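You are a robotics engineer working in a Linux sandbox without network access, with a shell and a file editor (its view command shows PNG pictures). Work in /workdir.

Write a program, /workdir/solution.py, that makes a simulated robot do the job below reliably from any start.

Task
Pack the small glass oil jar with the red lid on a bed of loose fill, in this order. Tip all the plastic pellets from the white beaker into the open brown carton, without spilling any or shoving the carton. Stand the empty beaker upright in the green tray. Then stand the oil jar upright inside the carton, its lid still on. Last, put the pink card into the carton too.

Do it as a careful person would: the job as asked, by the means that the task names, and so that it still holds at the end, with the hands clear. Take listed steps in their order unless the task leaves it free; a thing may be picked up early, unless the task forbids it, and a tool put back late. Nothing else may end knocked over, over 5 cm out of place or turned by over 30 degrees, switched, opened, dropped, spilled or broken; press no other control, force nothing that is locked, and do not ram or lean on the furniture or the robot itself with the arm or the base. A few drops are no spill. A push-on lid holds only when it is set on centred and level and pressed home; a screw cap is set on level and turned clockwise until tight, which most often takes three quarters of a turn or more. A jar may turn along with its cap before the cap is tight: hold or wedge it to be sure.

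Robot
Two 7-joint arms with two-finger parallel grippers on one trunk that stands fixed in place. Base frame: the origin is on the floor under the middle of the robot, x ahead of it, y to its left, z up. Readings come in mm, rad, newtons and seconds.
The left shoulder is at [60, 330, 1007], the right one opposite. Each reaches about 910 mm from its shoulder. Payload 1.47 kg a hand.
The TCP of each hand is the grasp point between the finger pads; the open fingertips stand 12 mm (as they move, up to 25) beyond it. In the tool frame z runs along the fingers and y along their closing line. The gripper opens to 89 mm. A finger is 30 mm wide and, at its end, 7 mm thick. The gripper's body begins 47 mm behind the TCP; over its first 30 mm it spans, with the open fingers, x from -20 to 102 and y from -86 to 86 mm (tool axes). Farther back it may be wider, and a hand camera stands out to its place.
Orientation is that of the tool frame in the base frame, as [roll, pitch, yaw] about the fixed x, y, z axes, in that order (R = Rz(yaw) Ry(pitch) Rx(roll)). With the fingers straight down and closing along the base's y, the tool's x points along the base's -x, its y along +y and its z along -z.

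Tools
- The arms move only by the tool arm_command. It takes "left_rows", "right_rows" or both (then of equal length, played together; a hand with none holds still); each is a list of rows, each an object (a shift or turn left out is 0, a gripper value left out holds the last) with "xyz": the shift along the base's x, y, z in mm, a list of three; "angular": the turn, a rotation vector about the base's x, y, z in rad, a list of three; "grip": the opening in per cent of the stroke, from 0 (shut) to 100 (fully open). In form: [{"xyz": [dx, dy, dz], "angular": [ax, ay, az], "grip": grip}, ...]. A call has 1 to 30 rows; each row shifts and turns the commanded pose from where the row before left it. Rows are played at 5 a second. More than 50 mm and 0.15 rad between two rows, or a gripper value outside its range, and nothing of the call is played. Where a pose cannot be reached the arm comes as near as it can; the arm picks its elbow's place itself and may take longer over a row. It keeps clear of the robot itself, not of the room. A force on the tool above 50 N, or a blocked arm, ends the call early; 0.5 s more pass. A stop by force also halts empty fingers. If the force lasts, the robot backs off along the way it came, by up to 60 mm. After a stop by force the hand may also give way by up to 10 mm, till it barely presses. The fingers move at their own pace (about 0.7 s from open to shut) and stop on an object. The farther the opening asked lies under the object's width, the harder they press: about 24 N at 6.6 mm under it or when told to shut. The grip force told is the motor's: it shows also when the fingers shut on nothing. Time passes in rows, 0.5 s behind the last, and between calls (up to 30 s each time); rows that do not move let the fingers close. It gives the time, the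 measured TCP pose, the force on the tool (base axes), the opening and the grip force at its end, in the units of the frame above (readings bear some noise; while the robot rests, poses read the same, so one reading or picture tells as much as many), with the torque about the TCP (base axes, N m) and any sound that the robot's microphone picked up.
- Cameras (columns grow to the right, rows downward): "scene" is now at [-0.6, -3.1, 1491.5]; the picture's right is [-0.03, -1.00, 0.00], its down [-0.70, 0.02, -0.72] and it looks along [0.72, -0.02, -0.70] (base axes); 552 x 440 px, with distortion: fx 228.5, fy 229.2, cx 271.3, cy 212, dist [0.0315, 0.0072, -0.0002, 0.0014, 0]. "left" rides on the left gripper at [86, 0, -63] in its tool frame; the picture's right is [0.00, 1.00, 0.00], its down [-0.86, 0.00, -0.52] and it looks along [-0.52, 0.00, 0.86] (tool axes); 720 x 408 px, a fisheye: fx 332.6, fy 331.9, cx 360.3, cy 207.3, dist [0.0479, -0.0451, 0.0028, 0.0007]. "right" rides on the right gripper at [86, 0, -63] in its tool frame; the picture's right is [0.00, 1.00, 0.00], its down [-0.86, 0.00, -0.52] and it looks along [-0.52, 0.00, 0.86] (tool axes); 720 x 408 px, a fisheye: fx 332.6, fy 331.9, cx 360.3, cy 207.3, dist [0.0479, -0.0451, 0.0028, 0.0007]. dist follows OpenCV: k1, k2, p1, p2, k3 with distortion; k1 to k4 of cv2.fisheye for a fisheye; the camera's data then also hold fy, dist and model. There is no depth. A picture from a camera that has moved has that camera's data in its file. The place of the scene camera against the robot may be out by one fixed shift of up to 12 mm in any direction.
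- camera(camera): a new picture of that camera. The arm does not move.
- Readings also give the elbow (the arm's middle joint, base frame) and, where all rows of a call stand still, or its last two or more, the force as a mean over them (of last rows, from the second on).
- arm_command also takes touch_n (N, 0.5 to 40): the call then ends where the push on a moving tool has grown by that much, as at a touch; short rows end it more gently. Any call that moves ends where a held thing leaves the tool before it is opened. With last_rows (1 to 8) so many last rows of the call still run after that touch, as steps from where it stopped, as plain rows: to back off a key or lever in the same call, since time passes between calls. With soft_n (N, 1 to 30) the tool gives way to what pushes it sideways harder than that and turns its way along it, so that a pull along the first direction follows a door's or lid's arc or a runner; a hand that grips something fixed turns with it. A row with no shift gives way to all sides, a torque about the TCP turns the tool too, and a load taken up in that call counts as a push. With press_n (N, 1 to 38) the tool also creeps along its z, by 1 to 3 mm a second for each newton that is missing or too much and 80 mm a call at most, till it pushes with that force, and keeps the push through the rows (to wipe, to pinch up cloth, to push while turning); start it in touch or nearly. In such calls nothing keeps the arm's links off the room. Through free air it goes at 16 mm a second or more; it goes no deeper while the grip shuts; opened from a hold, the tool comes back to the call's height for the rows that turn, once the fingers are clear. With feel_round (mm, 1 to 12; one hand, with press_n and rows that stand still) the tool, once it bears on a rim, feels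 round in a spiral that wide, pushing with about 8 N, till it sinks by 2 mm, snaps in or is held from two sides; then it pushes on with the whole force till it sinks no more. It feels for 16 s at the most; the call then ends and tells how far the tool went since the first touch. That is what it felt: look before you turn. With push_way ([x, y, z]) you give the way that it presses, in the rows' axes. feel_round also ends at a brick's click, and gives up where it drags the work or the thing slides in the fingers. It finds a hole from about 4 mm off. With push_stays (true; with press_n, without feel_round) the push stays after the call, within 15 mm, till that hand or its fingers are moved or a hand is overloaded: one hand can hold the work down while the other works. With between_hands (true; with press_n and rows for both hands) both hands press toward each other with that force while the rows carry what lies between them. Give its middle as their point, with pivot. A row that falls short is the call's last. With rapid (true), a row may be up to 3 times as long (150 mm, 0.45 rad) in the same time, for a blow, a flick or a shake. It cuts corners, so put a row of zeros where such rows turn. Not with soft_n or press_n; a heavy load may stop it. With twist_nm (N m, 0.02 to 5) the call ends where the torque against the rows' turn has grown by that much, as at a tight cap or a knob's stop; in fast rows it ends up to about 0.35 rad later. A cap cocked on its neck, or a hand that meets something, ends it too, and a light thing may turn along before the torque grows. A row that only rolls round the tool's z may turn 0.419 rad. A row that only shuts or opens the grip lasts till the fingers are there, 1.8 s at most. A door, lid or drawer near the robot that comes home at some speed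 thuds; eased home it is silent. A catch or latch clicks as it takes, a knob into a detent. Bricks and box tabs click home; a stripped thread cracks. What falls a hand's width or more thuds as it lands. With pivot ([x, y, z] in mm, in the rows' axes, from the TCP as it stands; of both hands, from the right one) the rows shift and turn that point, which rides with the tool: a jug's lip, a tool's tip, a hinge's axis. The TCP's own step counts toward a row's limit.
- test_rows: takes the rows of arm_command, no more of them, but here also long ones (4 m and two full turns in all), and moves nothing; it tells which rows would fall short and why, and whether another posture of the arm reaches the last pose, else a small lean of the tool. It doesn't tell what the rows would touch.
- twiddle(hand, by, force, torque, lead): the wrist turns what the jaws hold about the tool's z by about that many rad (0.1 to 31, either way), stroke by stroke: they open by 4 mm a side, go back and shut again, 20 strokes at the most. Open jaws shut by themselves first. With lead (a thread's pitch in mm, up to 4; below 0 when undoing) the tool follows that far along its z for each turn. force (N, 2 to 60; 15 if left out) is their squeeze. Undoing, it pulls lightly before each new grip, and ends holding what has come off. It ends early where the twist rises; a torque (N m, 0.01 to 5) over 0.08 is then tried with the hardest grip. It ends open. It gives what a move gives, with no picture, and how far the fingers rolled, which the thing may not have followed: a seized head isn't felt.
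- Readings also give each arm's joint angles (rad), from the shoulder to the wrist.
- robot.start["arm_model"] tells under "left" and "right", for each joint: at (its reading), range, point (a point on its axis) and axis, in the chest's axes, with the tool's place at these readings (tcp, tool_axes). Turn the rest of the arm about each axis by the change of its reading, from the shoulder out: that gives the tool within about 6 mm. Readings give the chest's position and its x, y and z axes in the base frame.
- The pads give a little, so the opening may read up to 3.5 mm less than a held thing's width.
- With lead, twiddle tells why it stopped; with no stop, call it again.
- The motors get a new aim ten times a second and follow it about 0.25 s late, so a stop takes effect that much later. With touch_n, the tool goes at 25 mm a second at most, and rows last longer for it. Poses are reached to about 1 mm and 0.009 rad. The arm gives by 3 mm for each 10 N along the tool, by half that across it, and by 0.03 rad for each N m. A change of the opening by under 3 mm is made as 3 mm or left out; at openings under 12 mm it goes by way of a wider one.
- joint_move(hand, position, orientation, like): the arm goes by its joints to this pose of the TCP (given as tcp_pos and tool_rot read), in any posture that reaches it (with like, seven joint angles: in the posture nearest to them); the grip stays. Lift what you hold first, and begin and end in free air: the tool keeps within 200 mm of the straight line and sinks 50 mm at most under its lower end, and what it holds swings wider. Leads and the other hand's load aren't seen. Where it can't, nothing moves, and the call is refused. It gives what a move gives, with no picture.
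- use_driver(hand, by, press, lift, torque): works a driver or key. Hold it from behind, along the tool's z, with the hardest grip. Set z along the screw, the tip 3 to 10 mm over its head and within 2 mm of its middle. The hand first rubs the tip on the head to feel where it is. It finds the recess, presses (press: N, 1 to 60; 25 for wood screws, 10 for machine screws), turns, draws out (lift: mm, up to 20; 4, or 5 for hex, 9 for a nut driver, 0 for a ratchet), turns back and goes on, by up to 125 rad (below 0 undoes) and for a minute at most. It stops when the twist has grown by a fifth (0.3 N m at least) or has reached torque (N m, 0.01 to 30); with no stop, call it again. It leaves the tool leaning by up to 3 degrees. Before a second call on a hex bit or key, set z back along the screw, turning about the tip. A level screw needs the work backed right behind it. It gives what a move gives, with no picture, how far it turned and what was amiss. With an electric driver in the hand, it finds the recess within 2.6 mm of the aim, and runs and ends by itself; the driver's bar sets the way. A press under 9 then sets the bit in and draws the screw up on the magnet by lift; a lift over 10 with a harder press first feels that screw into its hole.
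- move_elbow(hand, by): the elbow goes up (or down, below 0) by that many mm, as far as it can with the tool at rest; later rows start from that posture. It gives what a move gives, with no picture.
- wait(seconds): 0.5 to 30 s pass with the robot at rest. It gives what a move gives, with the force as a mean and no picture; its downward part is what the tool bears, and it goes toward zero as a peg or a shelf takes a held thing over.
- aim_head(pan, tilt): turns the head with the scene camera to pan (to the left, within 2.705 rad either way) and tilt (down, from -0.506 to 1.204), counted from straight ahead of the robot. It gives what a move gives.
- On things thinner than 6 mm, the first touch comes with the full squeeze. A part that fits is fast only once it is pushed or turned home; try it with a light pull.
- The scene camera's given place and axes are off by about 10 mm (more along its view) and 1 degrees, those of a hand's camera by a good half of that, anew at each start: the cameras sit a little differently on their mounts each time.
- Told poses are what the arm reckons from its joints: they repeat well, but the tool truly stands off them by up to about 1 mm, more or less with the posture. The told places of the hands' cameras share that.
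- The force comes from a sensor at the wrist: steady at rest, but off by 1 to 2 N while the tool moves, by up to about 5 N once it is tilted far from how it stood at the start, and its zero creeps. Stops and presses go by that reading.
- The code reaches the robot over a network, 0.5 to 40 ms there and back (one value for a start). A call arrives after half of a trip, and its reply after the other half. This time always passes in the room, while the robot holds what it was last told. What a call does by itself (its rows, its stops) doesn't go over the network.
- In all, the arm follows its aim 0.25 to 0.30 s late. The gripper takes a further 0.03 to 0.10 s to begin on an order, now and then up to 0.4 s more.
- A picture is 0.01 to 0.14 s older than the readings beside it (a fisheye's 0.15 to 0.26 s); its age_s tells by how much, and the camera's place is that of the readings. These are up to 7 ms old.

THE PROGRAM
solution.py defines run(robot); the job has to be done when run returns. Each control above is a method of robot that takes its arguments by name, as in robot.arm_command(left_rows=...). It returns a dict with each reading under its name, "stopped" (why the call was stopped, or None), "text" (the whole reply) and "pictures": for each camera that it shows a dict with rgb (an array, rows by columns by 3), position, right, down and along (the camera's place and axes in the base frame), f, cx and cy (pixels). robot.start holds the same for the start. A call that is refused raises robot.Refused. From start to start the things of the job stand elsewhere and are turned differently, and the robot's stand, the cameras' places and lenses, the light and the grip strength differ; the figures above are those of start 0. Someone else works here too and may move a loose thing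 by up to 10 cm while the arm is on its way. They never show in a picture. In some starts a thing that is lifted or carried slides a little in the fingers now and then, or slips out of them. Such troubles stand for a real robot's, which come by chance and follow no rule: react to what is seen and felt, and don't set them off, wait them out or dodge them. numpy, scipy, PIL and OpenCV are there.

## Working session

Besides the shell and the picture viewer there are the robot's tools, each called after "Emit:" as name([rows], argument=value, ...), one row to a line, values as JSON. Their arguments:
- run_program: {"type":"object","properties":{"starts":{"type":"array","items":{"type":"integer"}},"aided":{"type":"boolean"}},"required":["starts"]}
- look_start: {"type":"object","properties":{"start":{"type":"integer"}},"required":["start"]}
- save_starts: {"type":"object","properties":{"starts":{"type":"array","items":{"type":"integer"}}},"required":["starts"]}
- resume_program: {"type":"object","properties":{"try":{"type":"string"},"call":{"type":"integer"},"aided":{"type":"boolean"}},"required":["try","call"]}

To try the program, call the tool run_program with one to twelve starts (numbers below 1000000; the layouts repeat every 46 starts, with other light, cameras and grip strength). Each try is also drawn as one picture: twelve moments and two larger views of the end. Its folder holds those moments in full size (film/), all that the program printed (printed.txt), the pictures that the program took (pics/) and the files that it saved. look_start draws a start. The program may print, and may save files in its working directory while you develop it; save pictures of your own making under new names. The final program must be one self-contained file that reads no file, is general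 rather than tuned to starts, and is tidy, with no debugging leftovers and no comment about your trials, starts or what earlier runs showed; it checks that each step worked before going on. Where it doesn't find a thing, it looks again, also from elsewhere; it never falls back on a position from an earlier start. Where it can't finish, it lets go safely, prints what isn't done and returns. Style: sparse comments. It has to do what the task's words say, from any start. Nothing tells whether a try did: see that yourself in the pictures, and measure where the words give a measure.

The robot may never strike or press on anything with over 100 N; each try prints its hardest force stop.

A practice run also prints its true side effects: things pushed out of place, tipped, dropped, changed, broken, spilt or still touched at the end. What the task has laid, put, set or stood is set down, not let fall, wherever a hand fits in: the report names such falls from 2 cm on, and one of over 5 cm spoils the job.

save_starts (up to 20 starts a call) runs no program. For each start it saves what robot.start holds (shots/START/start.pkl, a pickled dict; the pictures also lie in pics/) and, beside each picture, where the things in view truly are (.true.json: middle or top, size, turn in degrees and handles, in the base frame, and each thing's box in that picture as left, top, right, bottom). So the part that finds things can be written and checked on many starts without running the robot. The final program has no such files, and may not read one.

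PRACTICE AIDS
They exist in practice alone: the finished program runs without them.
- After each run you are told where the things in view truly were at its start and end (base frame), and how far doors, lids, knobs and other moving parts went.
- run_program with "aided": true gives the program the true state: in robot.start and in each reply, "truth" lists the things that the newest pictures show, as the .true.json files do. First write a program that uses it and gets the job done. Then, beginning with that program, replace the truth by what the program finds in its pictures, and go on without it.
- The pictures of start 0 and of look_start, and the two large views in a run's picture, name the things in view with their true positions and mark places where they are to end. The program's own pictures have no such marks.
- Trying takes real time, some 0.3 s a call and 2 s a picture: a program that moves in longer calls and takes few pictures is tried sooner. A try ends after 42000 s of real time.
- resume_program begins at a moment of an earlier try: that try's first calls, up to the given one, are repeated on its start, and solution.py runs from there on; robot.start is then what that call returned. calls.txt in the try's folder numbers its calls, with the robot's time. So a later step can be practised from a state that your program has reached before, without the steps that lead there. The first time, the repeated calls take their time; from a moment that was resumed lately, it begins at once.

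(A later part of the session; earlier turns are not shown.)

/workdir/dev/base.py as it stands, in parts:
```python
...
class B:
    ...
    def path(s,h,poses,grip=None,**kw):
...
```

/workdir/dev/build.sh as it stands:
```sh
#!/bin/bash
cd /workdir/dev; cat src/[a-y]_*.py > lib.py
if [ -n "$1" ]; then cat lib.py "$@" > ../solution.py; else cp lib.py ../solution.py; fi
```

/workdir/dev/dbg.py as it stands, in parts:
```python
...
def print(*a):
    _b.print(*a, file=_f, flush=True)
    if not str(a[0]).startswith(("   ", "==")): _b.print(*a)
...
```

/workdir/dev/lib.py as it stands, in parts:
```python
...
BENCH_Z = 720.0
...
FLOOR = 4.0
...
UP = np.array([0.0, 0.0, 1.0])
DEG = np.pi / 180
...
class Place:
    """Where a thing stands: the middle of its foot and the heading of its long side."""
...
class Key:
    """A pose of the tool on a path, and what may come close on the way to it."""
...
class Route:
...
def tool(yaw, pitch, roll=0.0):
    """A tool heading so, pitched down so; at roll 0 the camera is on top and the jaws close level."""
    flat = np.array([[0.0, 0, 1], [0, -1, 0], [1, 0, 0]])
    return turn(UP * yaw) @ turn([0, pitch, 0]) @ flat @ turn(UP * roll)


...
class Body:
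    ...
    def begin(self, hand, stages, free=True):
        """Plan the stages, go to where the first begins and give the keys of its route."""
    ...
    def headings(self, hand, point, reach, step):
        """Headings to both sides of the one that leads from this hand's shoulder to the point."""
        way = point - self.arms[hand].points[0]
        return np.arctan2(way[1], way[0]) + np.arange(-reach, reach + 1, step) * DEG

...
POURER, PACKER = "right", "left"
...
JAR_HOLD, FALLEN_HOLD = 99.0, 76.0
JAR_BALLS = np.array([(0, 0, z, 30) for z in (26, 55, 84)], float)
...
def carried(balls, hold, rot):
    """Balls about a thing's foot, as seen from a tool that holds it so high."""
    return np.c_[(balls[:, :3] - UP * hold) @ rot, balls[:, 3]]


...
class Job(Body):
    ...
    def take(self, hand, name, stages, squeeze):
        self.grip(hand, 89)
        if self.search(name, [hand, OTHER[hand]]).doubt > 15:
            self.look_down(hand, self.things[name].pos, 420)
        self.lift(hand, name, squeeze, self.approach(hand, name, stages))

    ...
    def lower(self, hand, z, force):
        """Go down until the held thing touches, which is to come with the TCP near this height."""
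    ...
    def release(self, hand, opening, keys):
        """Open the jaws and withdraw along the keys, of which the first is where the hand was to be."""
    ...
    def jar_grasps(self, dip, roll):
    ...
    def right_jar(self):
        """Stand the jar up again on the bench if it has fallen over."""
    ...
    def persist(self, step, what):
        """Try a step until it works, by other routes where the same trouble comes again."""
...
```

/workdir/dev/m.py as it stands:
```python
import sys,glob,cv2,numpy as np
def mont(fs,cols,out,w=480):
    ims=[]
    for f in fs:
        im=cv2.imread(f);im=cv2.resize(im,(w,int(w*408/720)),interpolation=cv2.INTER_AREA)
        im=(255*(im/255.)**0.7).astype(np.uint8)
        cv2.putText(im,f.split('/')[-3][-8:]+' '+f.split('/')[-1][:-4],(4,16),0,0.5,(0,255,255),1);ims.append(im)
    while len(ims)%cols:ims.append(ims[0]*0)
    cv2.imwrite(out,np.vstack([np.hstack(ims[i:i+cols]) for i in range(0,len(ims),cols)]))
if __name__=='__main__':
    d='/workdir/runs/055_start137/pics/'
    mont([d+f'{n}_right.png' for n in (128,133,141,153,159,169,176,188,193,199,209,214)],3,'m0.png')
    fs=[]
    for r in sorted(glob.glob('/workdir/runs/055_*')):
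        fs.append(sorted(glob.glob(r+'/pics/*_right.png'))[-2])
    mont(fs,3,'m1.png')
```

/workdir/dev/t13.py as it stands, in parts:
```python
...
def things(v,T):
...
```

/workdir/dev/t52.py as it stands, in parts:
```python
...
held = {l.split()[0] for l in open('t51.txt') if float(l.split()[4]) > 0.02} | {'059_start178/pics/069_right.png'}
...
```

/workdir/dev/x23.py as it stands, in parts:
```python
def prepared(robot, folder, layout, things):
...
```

View /tmp/end.png

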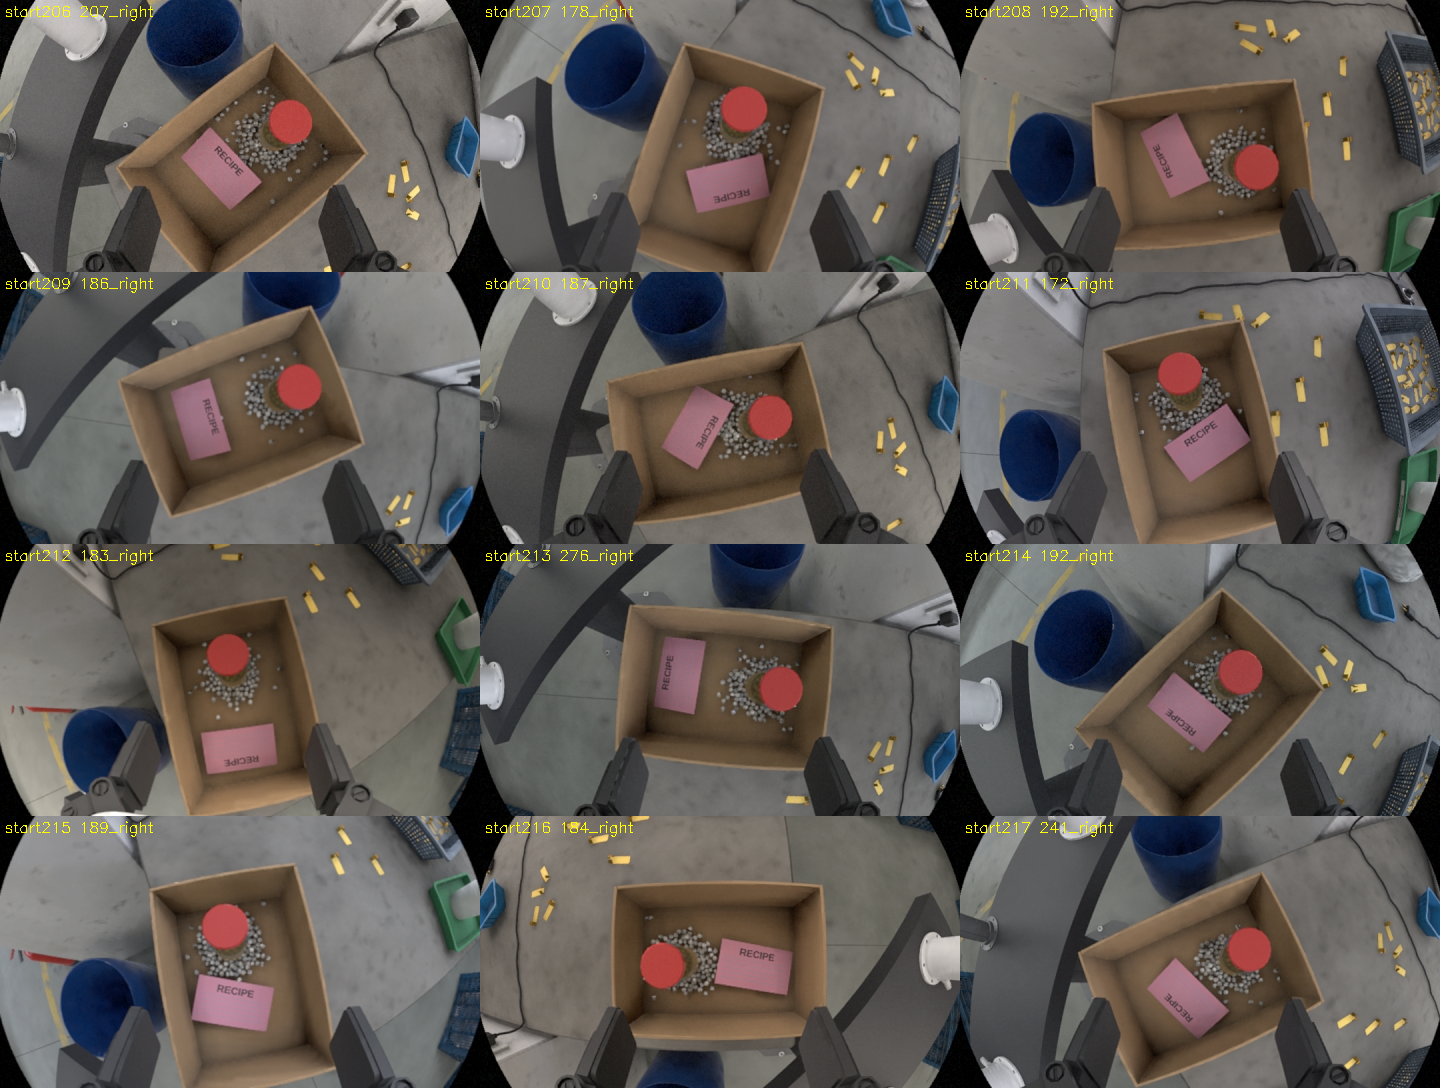

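```bash
cd /workdir/dev; cat > x25.py <<'E'
def run(robot):
    job = prepared(robot, "068_start202", 18, dict(carton=(462, 218, 29), tray=(836, -260, -32), jar=(753, 449, 0), card=(593, -108, -24), beaker=(846, -255, 0)))
    job.poured = True; job.things["beaker"].pos[2] += FLOOR
    far, dip = np.array([877.0, 583.0, BENCH_Z]), 30 * DEG
    def puts():
        routes, load = [], carried(JAR_BALLS, JAR_HOLD, tool(0, dip))
        for yaw in job.headings(PACKER, far, 90, 15):
            rot, pos = tool(yaw, dip), far + UP * JAR_HOLD
            routes.append(Route([Key(pos + UP * 140, rot, 56, load, ("jar",)), Key(pos, rot, 76, load, ("jar", "bench")),
                                 Key(pos - 70 * rot[:, 2], rot, 76, skip=("jar",)), Key(pos - 110 * rot[:, 2] + UP * 30, rot, 76, skip=("jar",))]))
        return routes
    def stage():
        job.right_jar()
        if not job.held[PACKER]:
            job.take(PACKER, "jar", lambda: [job.jar_grasps(dip, 0), puts()], 0)
        keys = job.begin(PACKER, [puts()])
        job.lower(PACKER, keys[1].pos[2], 4)
        job.things["jar"] = Place(far, doubt=np.inf)
        job.release(PACKER, 76, keys[1:])
    for s in (stage, job.pack_jar, job.pack_card, job.inspect):
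        job.persist(s, s.__name__)
    print("Done.")
E
./build.sh dbg.py x23.py x25.py; python - <<'E'
import glob,json
from m import mont
fs=[f for f in sorted(glob.glob('/workdir/runs/071_start213/pics/*_left.png')) if 100<int(f.split('/')[-1][:3])<200]
mont(fs[:12],3,'/tmp/a.png')
E
```

```text
(no output)
```

Emit:
resume_program(try="068_start202", call=81, aided=true)

```text
start 202: the program ran to its end; ended at 504 s after 205 calls; force stops 0; side effects: none; picture: runs/072_start202/film.png
truly, at the start (base frame, mm): pellet beaker middle [636.0, 95.0, 785.0], turned -136.0 degrees; packing carton middle [462.0, 218.0, 780.0], turned 29.0 degrees; tray middle [836.0, -260.0, 737.0], turned -32.0 degrees; oil jar middle [753.0, 449.0, 782.0], turned -86.0 degrees; lot card middle [593.0, -108.0, 721.0], turned -24.0 degrees
truly, at the end (base frame, mm): pellet beaker middle [846.0, -255.0, 789.0], turned 179.0 degrees; packing carton middle [462.0, 218.0, 780.0], turned 29.0 degrees; tray middle [836.0, -260.0, 737.0], turned -32.0 degrees; oil jar middle [514.0, 253.0, 798.0], turned -125.0 degrees; lot card middle [388.0, 193.0, 726.0], turned 115.0 degrees; lid middle [515.0, 253.0, 864.0], turned -125.0 degrees
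While stage: stopped in row 7 (left hand): the held thing left the tool; the commanded pose is now the measured one.
While pack_card: the card was moved.
Done.
```

```bash
cd /workdir/dev; ./build.sh; cmp ../solution.py sol_071.py && echo "plain build restored"; d=$(ls -d ../runs/072_*); sed -n '1,/step pack_card/p' $d/dbg.txt | grep -vE "^   (JM|find_edge|bench)" | cut -c1-150 | head -90
```

```text
plain build restored
   step stage at call 1
   grip 2 left 88.7 0.0 [0.4, -0.1, 0.4] [450.7, 179.5, 1011.7]
   look 4 t=141 from [ 463.  215. 1114.] carton [-0.2 -1.5]
   look 6 t=143 from [ 323. -369. 1199.] carton [-0.2 -1.5] tray [0. 0.] beaker [0. 0.] jar [0. 0.] card [0. 0.]
   plan [13, 13] (0.8, [0.6, 0.7, -0.5, 1.6, -0.9, 1.0, 2.0]) (0.5s)
   look 10 t=148 from [ 711.  329. 1022.] jar [-0.1 -2.3]
   look 13 t=152 from [731. 380. 959.] jar [-0.1 -2.2]
   grip 15 left 54.3 28.0 [0.2, -0.1, 0.4] [753.0, 446.6, 819.2]
   INHAND 16 jar [-30.8  -0.5  20.4] tilt 0 tooltilt -30 0 w 54.3
   INHAND 17 jar [-109.6   13.4  183.5] tilt 93 tooltilt -30 0 w 9.1
   stop 17 arm_command stopped in row 7 (left hand): the held thing left the tool [([0.6, 0.2, 0.9], [-0.12, 0.05, 0.03], [752.7, 446.7, 936.8])]
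While stage: stopped in row 7 (left hand): the held thing left the tool; the commanded pose is now the measured one.
   grip 19 left 75.6 0.1 [0.7, -0.1, 0.3] [752.7, 446.9, 936.6]
   plan [14] (0.02, 'direct') (0.2s)
   plan [14] (0.02, 'direct') (0.2s)
   look 22 t=164 from [ 754.  444. 1143.]
   find_fallen_jar Place(pos=array([835.6, 601. , 748. ]), yaw=np.float64(4.223696789826278), doubt=0.0)
   plan [14] (1.05, [0.3, 1.2, -1.2, 1.0, 0.9, 0.8, 0.3]) (0.1s)
   plan [14] (1.05, [0.3, 1.2, -1.2, 1.0, 0.9, 0.8, 0.3]) (0.1s)
   look 26 t=168 from [ 837.  597. 1053.]
   find_fallen_jar Place(pos=array([833.2, 598.5, 748. ]), yaw=np.float64(4.1887902047863905), doubt=0.0)
   plan [3] None (0.0s)
   plan [3] None (0.0s)
   plan [3] None (0.0s)
   plan [3] None (0.1s)
   plan [3] (0.16, 'direct') (0.2s)
   plan [3] (0.31, [0.8, 1.1, -1.1, 1.7, 0.4, 0.4, 1.0]) (0.2s)
   plan [266] (0.45, [2.1, -0.9, -1.9, 1.8, -2.1, 1.1, 1.8]) (0.6s)
   plan [266] (1.16, [0.1, 0.9, 0.1, 1.2, -1.2, 1.8, 2.2]) (0.5s)
   plan [266] (2.13, [-0.3, 1.1, 0.5, 1.0, -2.1, 1.6, 2.0]) (0.4s)
   plan [2223] (2.36, [0.0, 1.0, -0.3, 0.9, 0.8, 1.6, -2.0]) (6.4s)
   plan [3] (0.16, 'direct') (0.2s)
   grip 30 left 55.7 28.1 [0.1, -0.4, 0.6] [802.8, 546.8, 752.7]
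   MOVED 31 arm_command jar [ 0. -1. 12.] to [799. 540. 762.] tilt 94 yaw -25.0
   MOVED 32 arm_command jar [  0.   1. 179.] to [799. 541. 941.] tilt 94 yaw -25.0
   plan [2223] (2.17, 'direct') (6.4s)
   MOVED 33 arm_command jar [ -65. -259.  -32.] to [734. 282. 909.] tilt 94 yaw 180.0
   MOVED 34 arm_command jar [   0.    0. -118.] to [734. 282. 791.] tilt 94 yaw 180.0
   MOVED 35 arm_command jar [  0.   0. -41.] to [734. 282. 750.] tilt 94 yaw 180.0
   stop 35 arm_command stopped in row 27 (left hand): TOUCH [([-0.1, -0.1, -2.0], [-0.03, 0.03, 0.0], [733.5, 273.0, 753.1])]
   rise fallen jar 0.2
   release fallen jar [([734.0, 273.0, 753.0], 55), ([738.0, 310.0, 805.0], 55), ([738.0, 310.0, 905.0], 55)]
   MOVED 36 arm_command jar [ 1.  1. -2.] to [735. 283. 748.] tilt 89 yaw 174.0
   grip 36 left 76.0 0.0 [0.1, -0.6, -0.3] [733.5, 273.0, 753.2]
   grip 39 left 76.0 0.0 [0.2, -0.1, -0.2] [737.0, 309.8, 905.2]
   plan [14] (0.03, 'direct') (0.2s)
   plan [14] (0.03, 'direct') (0.2s)
   look 42 t=219 from [ 734.  273. 1143.] carton [-0.2 -1.5] card [0. 0.]
   find_fallen_jar Place(pos=array([731.8, 213.3, 748. ]), yaw=np.float64(1.4660765716752369), doubt=0.0)
   plan [14] (0.01, 'direct') (0.2s)
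   plan [14] (0.01, 'direct') (0.2s)
   look 45 t=223 from [ 731.  213. 1053.] card [ 2.7 -0.1]
   find_fallen_jar Place(pos=array([732.1, 215.2, 748. ]), yaw=np.float64(1.4660765716752369), doubt=0.0)
   plan [3] (0.31, 'direct') (0.2s)
   plan [3] (0.07, 'direct') (0.2s)
   plan [3] (0.07, 'direct') (0.2s)
   plan [3] (0.19, 'direct') (0.1s)
   plan [3] None (0.1s)
   plan [3] None (0.1s)
   plan [280] (0.44, [-0.1, 0.7, 0.2, 1.4, -1.3, 1.2, 2.0]) (0.7s)
   plan [280] (0.72, 'direct') (0.5s)
   plan [280] (1.25, 'direct') (0.5s)
   plan [3] (0.31, 'direct') (0.2s)
   MOVED 49 arm_command jar [ 4.  0. -1.] to [739. 283. 747.] tilt 89 yaw 174.0
   grip 49 left 55.3 28.0 [0.8, 0.1, 0.7] [738.3, 270.4, 752.6]
   MOVED 50 arm_command jar [ 1.  0. 12.] to [740. 283. 759.] tilt 89 yaw 174.0
   MOVED 51 arm_command jar [ -1.   0. 178.] to [739. 283. 937.] tilt 89 yaw 173.0
   plan [280] (0.42, [-0.2, 0.7, 0.4, 1.4, -1.4, 1.3, 2.0]) (0.7s)
   MOVED 52 joint_move jar [-19.  95. -24.] to [720. 378. 913.] tilt 90 yaw -143.0
   MOVED 53 joint_move jar [ -9.  57. -10.] to [711. 435. 903.] tilt 74 yaw -117.0
   MOVED 54 joint_move jar [12. 24.  8.] to [723. 459. 911.] tilt 42 yaw -94.0
   MOVED 55 joint_move jar [30. -7. 37.] to [753. 452. 948.] tilt 1 yaw -76.0
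   MOVED 56 arm_command jar [   0.   -1. -118.] to [753. 451. 830.] tilt 1 yaw -76.0
   MOVED 57 arm_command jar [  0.   0. -47.] to [753. 451. 783.] tilt 1 yaw -80.0
   stop 57 arm_command stopped in row 29 (left hand): TOUCH [([0.5, -0.1, 0.5], [-0.11, 0.07, 0.05], [751.8, 444.2, 794.9])]
   rise fallen jar -4.1
   release fallen jar [([751.0, 444.0, 799.0], 30), ([732.0, 392.0, 831.0], 30), ([732.0, 392.0, 931.0], 30)]
   grip 58 left 76.0 0.1 [0.5, -0.3, 0.2] [751.0, 444.2, 794.9]
   grip 62 left 76.0 0.1 [0.6, -0.3, 0.5] [731.5, 391.7, 930.8]
   plan [14] (0.02, 'direct') (0.2s)
   plan [14] (0.02, 'direct') (0.1s)
   look 65 t=267 from [ 752.  440. 1143.] jar [ 0.3 -2.6]
   grip 66 left 88.7 0.1 [0.5, -0.5, 0.1] [740.7, 416.7, 1037.3]
   look 68 t=269 from [ 753.  440. 1143.] jar [ 0.5 -1. ]
   plan [13, 13] (0.78, [0.5, 1.0, -0.4, 1.0, -0.7, 1.4, 1.9]) (0.5s)
   look 72 t=273 from [ 744.  324. 1022.] jar [ 0.5 -1.3]
   look 75 t=277 from [750. 380. 959.] jar [ 0.5 -1.9]
   grip 77 left 55.7 27.4 [0.9, -0.2, 0.3] [752.9, 450.4, 818.9]
   INHAND 78 jar [-30.8  -0.4  20.3] tilt 0 tooltilt -30 0 w 55.7
   plan [13] (0.55, 'direct') (0.2s)
```

View /tmp/a.png

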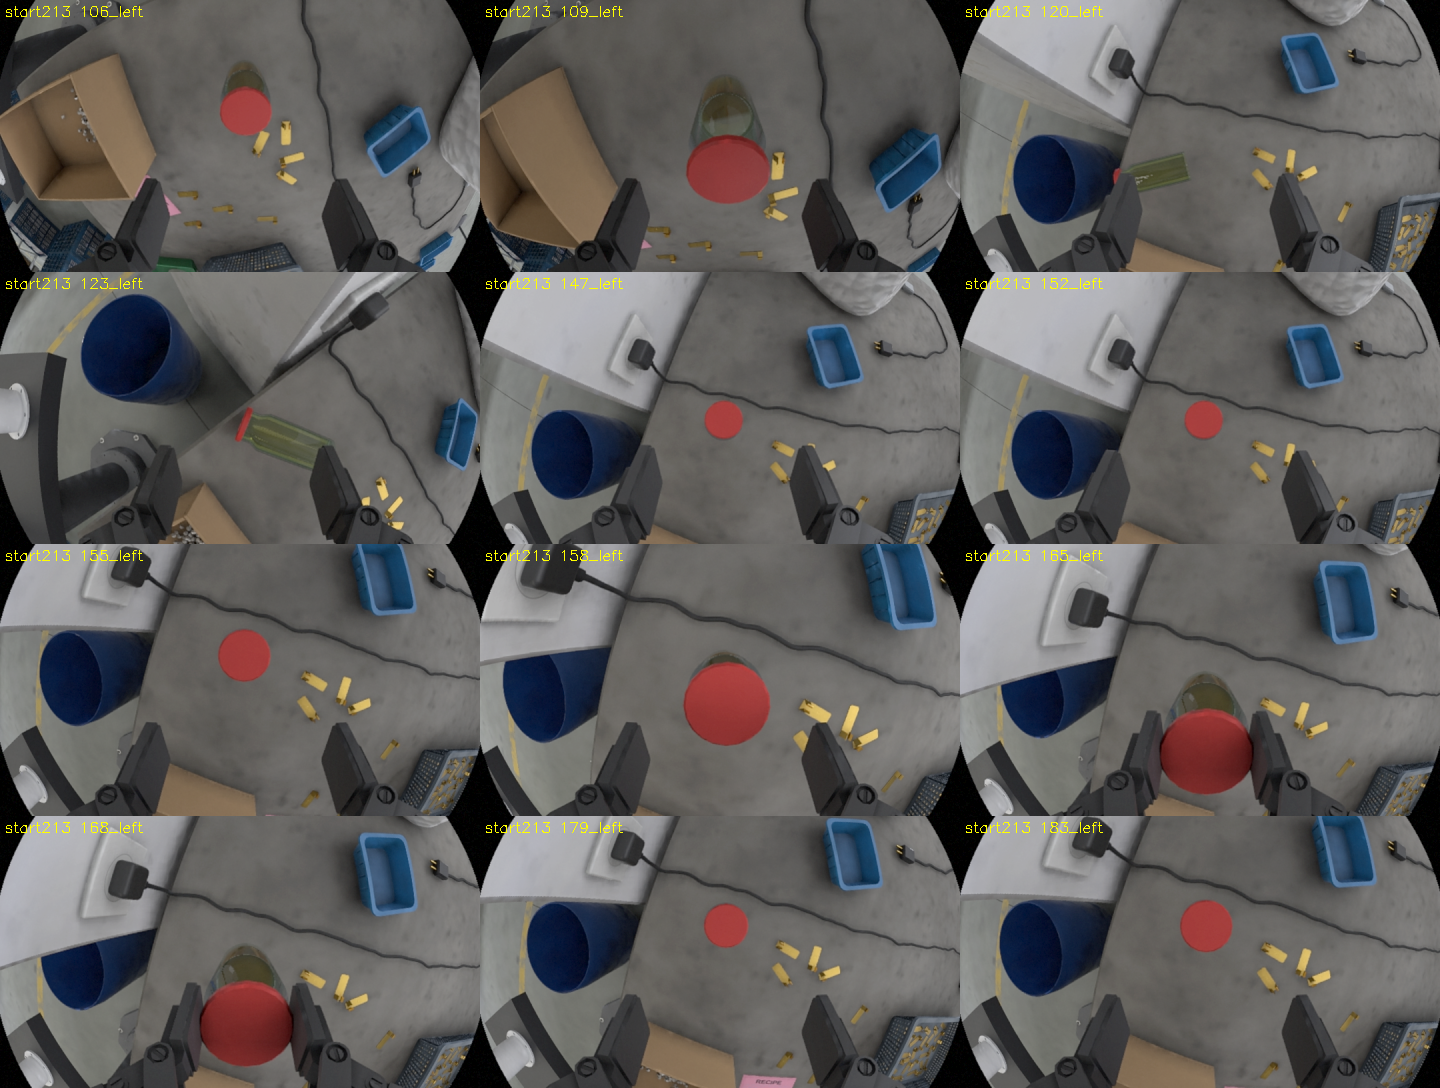

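```bash
cd /workdir; cmp solution.py dev/sol_071.py && echo "plain build"; sed -n '/INHAND 78/,/step pack_card/p' runs/072_start202/dbg.txt | grep -vE "^   (JM|find_edge|bench)" | cut -c1-150
```

```text
plain build
   INHAND 78 jar [-30.8  -0.4  20.3] tilt 0 tooltilt -30 0 w 55.7
   plan [13] (0.55, 'direct') (0.2s)
   lid_sag 0
   stop 84 arm_command stopped in row 26 (left hand): TOUCH [([1.1, 0.4, 0.5], [-0.06, 0.07, 0.04], [877.3, 583.6, 820.3])]
   rise jar 1.3
   release jar [([877.0, 583.0, 819.0], 30), ([836.0, 539.0, 854.0], 30), ([812.0, 513.0, 904.0], 30)]
   grip 85 left 75.6 0.1 [0.8, -0.3, -0.1] [877.3, 583.6, 820.3]
   step pack_jar at call 87
   grip 88 left 75.6 0.1 [0.7, -0.3, 0.1] [811.9, 513.1, 905.2]
   plan [14] None (0.1s)
   plan [14] (0.25, [0.2, 0.7, -0.7, 1.2, 0.1, 0.8, 0.6]) (0.1s)
   plan [14] (0.25, [0.2, 0.7, -0.7, 1.2, 0.1, 0.8, 0.6]) (0.1s)
   look 92 t=306 from [ 811.  559. 1143.] jar [ 1.2 -0.9]
   plan [3] (0.0, 'direct') (0.1s)
   plan [14] (0.08, 'direct') (0.3s)
   plan [14] (0.08, 'direct') (0.2s)
   look 96 t=312 from [ 465.  214. 1113.] carton [-1.4 -0.9] jar [ 1.2 -0.9]
   grip 97 left 88.7 0.1 [0.6, -0.5, 0.2] [471.9, 178.1, 1010.4]
   look 99 t=315 from [ 465.  215. 1113.] carton [-0.8 -0.5]
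   look 101 t=317 from [ 324. -369. 1199.] carton [-0.8 -0.5] tray [0. 0.] beaker [0. 0.] card [1.6 1. ]
   plan [3] (0.4, [1.8, -0.6, -1.0, 1.6, -0.8, 1.8, -1.8]) (0.1s)
   look 107 t=326 from [ 428.  219. 1232.] jar [ 1.2 -0.9]
   plan [3] (0.22, [0.9, -0.8, -0.6, 2.0, -0.6, 1.6, -2.5]) (0.1s)
   plan [13, 13] None (0.1s)
   plan [13, 13] None (0.1s)
   plan [13, 13] None (0.1s)
   plan [13, 13] None (0.1s)
   plan [13, 13] None (0.2s)
   plan [13, 13] None (0.2s)
   plan [13, 13] (1.91, [0.3, 0.8, -0.6, 1.5, -1.1, 0.3, 1.8]) (0.3s)
   plan [13, 13] (2.53, [0.3, 0.8, -0.7, 1.5, -1.1, 0.3, -1.4]) (0.3s)
   plan [13, 13] (1.91, [0.3, 0.8, -0.6, 1.5, -1.1, 0.3, 1.8]) (0.3s)
   look 115 t=339 from [ 795.  488. 1023.] jar [ 1.9 -1.5]
   look 118 t=342 from [835. 530. 960.] jar [ 1.2 -2. ]
   grip 120 left 55.3 27.7 [1.2, -0.4, 0.3] [878.1, 583.7, 818.6]
   lid_sag 0
   plan [13] (0.99, 'direct') (0.1s)
   look 127 t=356 from [ 323. -369. 1199.] carton [-0.8 -0.5] tray [0. 0.] beaker [0. 0.] card [2. 1.]
   lid_sag 0
   stop 131 arm_command stopped in row 26 (left hand): TOUCH [([1.0, -0.3, 1.7], [0.0, 0.06, 0.07], [513.8, 251.3, 833.0])]
   rise jar 1.0
   release jar [([513.0, 252.0, 832.0], 30), ([463.0, 217.0, 867.0], 30), ([435.0, 197.0, 917.0], 30)]
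   INHAND 132 jar [-28.9  -0.5  17.5] tilt 1 tooltilt -30 0 w 75.6
   grip 132 left 75.6 0.1 [1.1, -0.2, 0.1] [513.7, 252.2, 831.8]
   look 136 t=371 from [ 426.  186. 1026.] jar [3.9 0.6] card [ 0.3 -1.2]
   step pack_card at call 136
```

Emit:
run_program(starts=[218,219,220,221,222,223,224,225,226,227,228,229])

```text
start 218: the program ran to its end; ended at 349 s after 193 calls; force stops 0; side effects: none; picture: runs/073_start218/film.png
truly, at the start (base frame, mm): pellet beaker middle [652.0, -177.0, 785.0], turned -36.0 degrees; packing carton middle [514.0, 190.0, 780.0], turned 146.0 degrees; tray middle [793.0, -382.0, 737.0], turned 135.0 degrees; oil jar middle [699.0, 401.0, 782.0], turned -37.0 degrees; lot card middle [455.0, -78.0, 721.0], turned 147.0 degrees
truly, at the end (base frame, mm): pellet beaker middle [801.0, -382.0, 789.0], turned -63.0 degrees; packing carton middle [514.0, 190.0, 780.0], turned 146.0 degrees; tray middle [793.0, -382.0, 737.0], turned 135.0 degrees; oil jar middle [567.0, 155.0, 798.0], turned -113.0 degrees; lot card middle [454.0, 244.0, 731.0], turned -126.0 degrees; lid middle [567.0, 156.0, 864.0], turned -113.0 degrees
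While putting the card into the carton: the jaws missed the card.
Done.

start 219: the program ran to its end; ended at 281 s after 157 calls; force stops 0; side effects: none; picture: runs/073_start219/film.png
truly, at the start (base frame, mm): pellet beaker middle [655.0, -141.0, 785.0], turned -151.0 degrees; packing carton middle [492.0, 142.0, 780.0], turned -129.0 degrees; tray middle [865.0, -326.0, 737.0], turned -63.0 degrees; oil jar middle [703.0, 274.0, 782.0], turned 45.0 degrees; lot card middle [602.0, -30.0, 721.0], turned -142.0 degrees
truly, at the end (base frame, mm): pellet beaker middle [869.0, -324.0, 789.0], turned 142.0 degrees; packing carton middle [492.0, 142.0, 780.0], turned -129.0 degrees; tray middle [865.0, -326.0, 737.0], turned -63.0 degrees; oil jar middle [536.0, 197.0, 798.0], turned 33.0 degrees; lot card middle [484.0, 97.0, 733.0], turned 176.0 degrees; lid middle [536.0, 197.0, 864.0], turned 33.0 degrees
Done.

start 220: the program ran to its end; ended at 328 s after 191 calls; force stops 0; side effects: none; picture: runs/073_start220/film.png
truly, at the start (base frame, mm): pellet beaker middle [624.0, -21.0, 785.0], turned -131.0 degrees; packing carton middle [466.0, 125.0, 780.0], turned -52.0 degrees; tray middle [736.0, -347.0, 737.0], turned 131.0 degrees; oil jar middle [653.0, 270.0, 782.0], turned 40.0 degrees; lot card middle [549.0, -219.0, 721.0], turned -27.0 degrees
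truly, at the end (base frame, mm): pellet beaker middle [737.0, -347.0, 789.0], turned 172.0 degrees; packing carton middle [466.0, 125.0, 780.0], turned -52.0 degrees; tray middle [736.0, -347.0, 737.0], turned 131.0 degrees; oil jar middle [429.0, 180.0, 798.0], turned 36.0 degrees; lot card middle [497.0, 99.0, 733.0], turned 38.0 degrees; lid middle [429.0, 180.0, 865.0], turned 36.0 degrees; work lamp plug middle [641.0, 490.0, 860.0], turned 45.0 degrees
While tipping the pellets into the carton: the beaker slid in the fingers.
Done.

start 221: the program ran to its end; ended at 286 s after 167 calls; force stops 0; side effects: none; picture: runs/073_start221/film.png
truly, at the start (base frame, mm): pellet beaker middle [699.0, -170.0, 785.0], turned -172.0 degrees; packing carton middle [435.0, 49.0, 780.0], turned -128.0 degrees; tray middle [861.0, -457.0, 737.0], turned 124.0 degrees; oil jar middle [598.0, 265.0, 782.0], turned 108.0 degrees; lot card middle [523.0, -199.0, 721.0], turned 150.0 degrees; lid middle [598.0, 265.0, 849.0], turned 108.0 degrees
truly, at the end (base frame, mm): pellet beaker middle [860.0, -460.0, 789.0], turned 139.0 degrees; packing carton middle [435.0, 49.0, 780.0], turned -128.0 degrees; tray middle [861.0, -457.0, 737.0], turned 124.0 degrees; oil jar middle [478.0, 107.0, 798.0], turned 86.0 degrees; lot card middle [376.0, 2.0, 726.0], turned -42.0 degrees; lid middle [478.0, 107.0, 864.0], turned 86.0 degrees
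Done.

start 222: the program ran to its end; ended at 273 s after 160 calls; force stops 0; side effects: none; picture: runs/073_start222/film.png
truly, at the start (base frame, mm): pellet beaker middle [673.0, -83.0, 785.0], turned 106.0 degrees; packing carton middle [480.0, 127.0, 780.0], turned -124.0 degrees; tray middle [827.0, -332.0, 737.0], turned -37.0 degrees; oil jar middle [600.0, 296.0, 782.0], turned 30.0 degrees; lot card middle [577.0, -190.0, 721.0], turned -68.0 degrees; lid middle [600.0, 296.0, 849.0], turned 30.0 degrees
truly, at the end (base frame, mm): pellet beaker middle [836.0, -327.0, 789.0], turned 58.0 degrees; packing carton middle [480.0, 127.0, 780.0], turned -124.0 degrees; tray middle [827.0, -332.0, 737.0], turned -37.0 degrees; oil jar middle [514.0, 181.0, 798.0], turned 31.0 degrees; lot card middle [447.0, 50.0, 726.0], turned 151.0 degrees; lid middle [514.0, 180.0, 865.0], turned 31.0 degrees
Done.

start 223: the program ran to its end; ended at 358 s after 205 calls; force stops 0; side effects: none; picture: runs/073_start223/film.png
truly, at the start (base frame, mm): pellet beaker middle [458.0, -7.0, 785.0], turned -128.0 degrees; packing carton middle [556.0, 183.0, 780.0], turned 124.0 degrees; tray middle [839.0, -338.0, 737.0], turned 121.0 degrees; oil jar middle [660.0, 430.0, 782.0], turned 43.0 degrees; lot card middle [648.0, -177.0, 721.0], turned -39.0 degrees
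truly, at the end (base frame, mm): pellet beaker middle [835.0, -336.0, 789.0], turned 167.0 degrees; packing carton middle [556.0, 183.0, 780.0], turned 124.0 degrees; tray middle [839.0, -338.0, 737.0], turned 121.0 degrees; oil jar middle [515.0, 242.0, 798.0], turned 25.0 degrees; lot card middle [580.0, 184.0, 732.0], turned 29.0 degrees; lid middle [515.0, 242.0, 864.0], turned 25.0 degrees
While putting the card into the carton: the jaws missed the card.
Done.

start 224: the program ran to its end; ended at 354 s after 199 calls; force stops 0; side effects: none; picture: runs/073_start224/film.png
truly, at the start (base frame, mm): pellet beaker middle [651.0, -191.0, 785.0], turned -99.0 degrees; packing carton middle [566.0, 165.0, 780.0], turned 152.0 degrees; tray middle [844.0, -372.0, 737.0], turned -14.0 degrees; oil jar middle [756.0, 270.0, 782.0], turned -101.0 degrees; lot card middle [445.0, 3.0, 721.0], turned 146.0 degrees
truly, at the end (base frame, mm): pellet beaker middle [844.0, -387.0, 789.0], turned -152.0 degrees; packing carton middle [566.0, 165.0, 780.0], turned 152.0 degrees; tray middle [844.0, -372.0, 737.0], turned -14.0 degrees; oil jar middle [624.0, 141.0, 798.0], turned -129.0 degrees; lot card middle [507.0, 217.0, 726.0], turned -123.0 degrees; lid middle [624.0, 141.0, 864.0], turned -129.0 degrees
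While putting the card into the carton: the jaws missed the card.
Done.

start 225: the program ran to its end; ended at 328 s after 188 calls; force stops 1, the hardest at 50 N; side effects: none; picture: runs/073_start225/film.png
truly, at the start (base frame, mm): pellet beaker middle [625.0, -167.0, 785.0], turned 65.0 degrees; packing carton middle [576.0, 238.0, 780.0], turned 161.0 degrees; tray middle [805.0, -263.0, 737.0], turned 136.0 degrees; oil jar middle [689.0, 459.0, 782.0], turned 172.0 degrees; lot card middle [418.0, 39.0, 721.0], turned 155.0 degrees
truly, at the end (base frame, mm): pellet beaker middle [809.0, -257.0, 789.0], turned 29.0 degrees; packing carton middle [576.0, 238.0, 780.0], turned 161.0 degrees; tray middle [805.0, -263.0, 737.0], turned 136.0 degrees; oil jar middle [634.0, 225.0, 798.0], turned 90.0 degrees; lot card middle [507.0, 275.0, 731.0], turned -116.0 degrees; lid middle [634.0, 225.0, 865.0], turned 90.0 degrees
While putting the card into the carton: stopped in row 3 (right hand): the force on the tool passed its limit at 50 N (the readings are from after the stop); the commanded pose is now the measured one.
Done.

start 226: the program ran to its end; ended at 289 s after 164 calls; force stops 0; side effects: none; picture: runs/073_start226/film.png
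truly, at the start (base frame, mm): pellet beaker middle [577.0, -170.0, 785.0], turned 56.0 degrees; packing carton middle [444.0, 125.0, 780.0], turned -35.0 degrees; tray middle [699.0, -348.0, 737.0], turned 130.0 degrees; oil jar middle [595.0, 270.0, 782.0], turned -27.0 degrees; lot card middle [474.0, -120.0, 721.0], turned -135.0 degrees; lid middle [595.0, 270.0, 849.0], turned -27.0 degrees
truly, at the end (base frame, mm): pellet beaker middle [703.0, -348.0, 789.0], turned 52.0 degrees; packing carton middle [444.0, 125.0, 780.0], turned -35.0 degrees; tray middle [699.0, -348.0, 737.0], turned 130.0 degrees; oil jar middle [491.0, 93.0, 798.0], turned -66.0 degrees; lot card middle [428.0, 162.0, 731.0], turned -162.0 degrees; lid middle [490.0, 93.0, 864.0], turned -66.0 degrees; work lamp plug middle [641.0, 490.0, 860.0], turned 45.0 degrees
Done.

start 227: the program ran to its end; ended at 293 s after 174 calls; force stops 0; side effects: none; picture: runs/073_start227/film.png
truly, at the start (base frame, mm): pellet beaker middle [637.0, -42.0, 785.0], turned 180.0 degrees; packing carton middle [496.0, 192.0, 780.0], turned -49.0 degrees; tray middle [766.0, -295.0, 737.0], turned -17.0 degrees; oil jar middle [656.0, 250.0, 782.0], turned -60.0 degrees; lot card middle [576.0, -165.0, 721.0], turned -35.0 degrees
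truly, at the end (base frame, mm): pellet beaker middle [767.0, -295.0, 789.0], turned 149.0 degrees; packing carton middle [496.0, 192.0, 780.0], turned -49.0 degrees; tray middle [766.0, -295.0, 737.0], turned -17.0 degrees; oil jar middle [538.0, 143.0, 798.0], turned -134.0 degrees; lot card middle [456.0, 259.0, 726.0], turned 39.0 degrees; lid middle [539.0, 142.0, 864.0], turned -134.0 degrees
Done.

start 228: the program ran to its end; ended at 284 s after 162 calls; force stops 0; side effects: lot card was let fall 3 cm into its place; picture: runs/073_start228/film.png
truly, at the start (base frame, mm): pellet beaker middle [608.0, -130.0, 785.0], turned 3.0 degrees; packing carton middle [443.0, 115.0, 780.0], turned -138.0 degrees; tray middle [756.0, -312.0, 737.0], turned -50.0 degrees; oil jar middle [667.0, 236.0, 782.0], turned 123.0 degrees; lot card middle [474.0, -120.0, 721.0], turned -135.0 degrees; lid middle [667.0, 236.0, 849.0], turned 123.0 degrees
truly, at the end (base frame, mm): pellet beaker middle [760.0, -307.0, 789.0], turned -23.0 degrees; packing carton middle [443.0, 115.0, 780.0], turned -138.0 degrees; tray middle [756.0, -312.0, 737.0], turned -50.0 degrees; oil jar middle [491.0, 160.0, 798.0], turned 142.0 degrees; lot card middle [439.0, 82.0, 731.0], turned 156.0 degrees; lid middle [491.0, 160.0, 865.0], turned 142.0 degrees; work lamp plug middle [641.0, 490.0, 860.0], turned 45.0 degrees
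Done.

start 229: the program ran to its end; ended at 322 s after 178 calls; force stops 0; side effects: none; picture: runs/073_start229/film.png
truly, at the start (base frame, mm): pellet beaker middle [665.0, -129.0, 785.0], turned 124.0 degrees; packing carton middle [588.0, 140.0, 780.0], turned 32.0 degrees; tray middle [817.0, -277.0, 737.0], turned -33.0 degrees; oil jar middle [761.0, 291.0, 782.0], turned -1.0 degrees; lot card middle [750.0, 2.0, 721.0], turned 144.0 degrees
truly, at the end (base frame, mm): pellet beaker middle [823.0, -273.0, 789.0], turned 94.0 degrees; packing carton middle [588.0, 140.0, 780.0], turned 32.0 degrees; tray middle [817.0, -277.0, 737.0], turned -33.0 degrees; oil jar middle [645.0, 188.0, 798.0], turned 48.0 degrees; lot card middle [519.0, 94.0, 732.0], turned 109.0 degrees; lid middle [644.0, 188.0, 864.0], turned 48.0 degrees
Done.
```

```bash
cd /workdir/runs/073_start225; sed -n '100,190p' calls.txt | tr '\n' ';'; echo; python - <<'E'
import json,glob,sys
sys.path.insert(0,'/workdir/dev')
from m import mont
fs=[f for f in sorted(glob.glob('/workdir/runs/073_start225/pics/*_right.png')) if int(f.split('/')[-1][:3])>120]
for f in fs:
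    j=json.load(open(f[:-4]+'.json')); print(f.split('/')[-1], j.get('position'), j.get('along'))
mont(fs[:12],3,'/tmp/a.png')
E
```

```text
100 172.0 s arm_command;101 177.7 s arm_command;102 178.8 s arm_command;103 180.6 s arm_command;104 182.3 s arm_command;105 183.4 s wait;106 183.4 s camera;107 185.4 s joint_move;108 187.2 s joint_move;109 189.0 s joint_move;110 190.8 s joint_move;111 192.5 s joint_move;112 193.6 s wait;113 193.6 s camera;114 194.8 s arm_command;115 196.9 s joint_move;116 198.5 s joint_move;117 199.5 s wait;118 199.5 s camera;119 201.4 s arm_command;120 210.2 s arm_command;121 212.3 s arm_command;122 213.7 s arm_command;123 214.7 s wait;124 214.7 s camera;125 217.1 s arm_command;126 218.3 s arm_command;127 219.4 s arm_command;128 220.4 s wait;129 221.6 s arm_command;130 223.9 s arm_command;131 225.1 s arm_command;132 226.2 s wait;133 226.2 s camera;134 227.9 s arm_command;135 230.5 s arm_command;136 231.5 s wait;137 231.5 s camera;138 233.3 s arm_command;139 241.8 s arm_command;140 243.9 s arm_command;141 245.3 s arm_command;142 246.3 s wait;143 246.4 s camera;144 249.0 s arm_command;145 250.1 s arm_command;146 255.9 s arm_command;147 257.1 s arm_command;148 259.4 s arm_command;149 261.0 s arm_command;150 266.1 s arm_command;151 267.2 s wait;152 267.2 s camera;153 268.9 s arm_command;154 270.5 s joint_move;155 271.8 s joint_move;156 273.1 s joint_move;157 274.1 s wait;158 274.2 s camera;159 276.9 s arm_command;160 280.3 s arm_command;161 281.1 s arm_command;162 282.5 s arm_command;163 283.6 s arm_command;164 284.8 s arm_command;165 285.9 s arm_command;166 287.1 s arm_command;167 288.3 s arm_command;168 291.0 s arm_command;169 293.0 s joint_move;170 294.6 s joint_move;171 296.3 s joint_move;172 297.7 s joint_move;173 298.8 s wait;174 298.8 s camera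;175 301.5 s arm_command;176 307.0 s arm_command;177 308.2 s arm_command;178 311.2 s arm_command;179 314.3 s arm_command;180 315.9 s arm_command;181 318.9 s arm_command;182 320.0 s wait;183 320.0 s camera;184 325.3 s arm_command;185 326.3 s wait;186 326.4 s camera;187 327.6 s wait;188 327.7 s camera;
138_right.png [319.7, -380.1, 1210.4] [0.2971, 0.7063, -0.6425]
144_right.png [421.1, 44.8, 1040.2] [0.1155, -0.0301, -0.9929]
151_right.png [513.4, 48.3, 817.2] [-0.5177, -0.0004, -0.8556]
161_right.png [514.8, 48.2, 960.2] [-0.5175, -0.0002, -0.8557]
165_right.png [422.6, 42.8, 1041.5] [0.1202, -0.0235, -0.9925]
173_right.png [514.2, 47.8, 817.4] [-0.5169, 0.001, -0.8561]
183_right.png [508.6, -41.1, 1041.8] [-0.0107, 0.0147, -0.9998]
190_right.png [430.1, -202.8, 852.1] [0.1703, 0.9854, -0.0004]
217_right.png [576.4, 236.1, 1111.8] [0.1173, 0.0407, -0.9922]
221_right.png [320.4, -380.5, 1211.1] [0.291, 0.7024, -0.6496]
```

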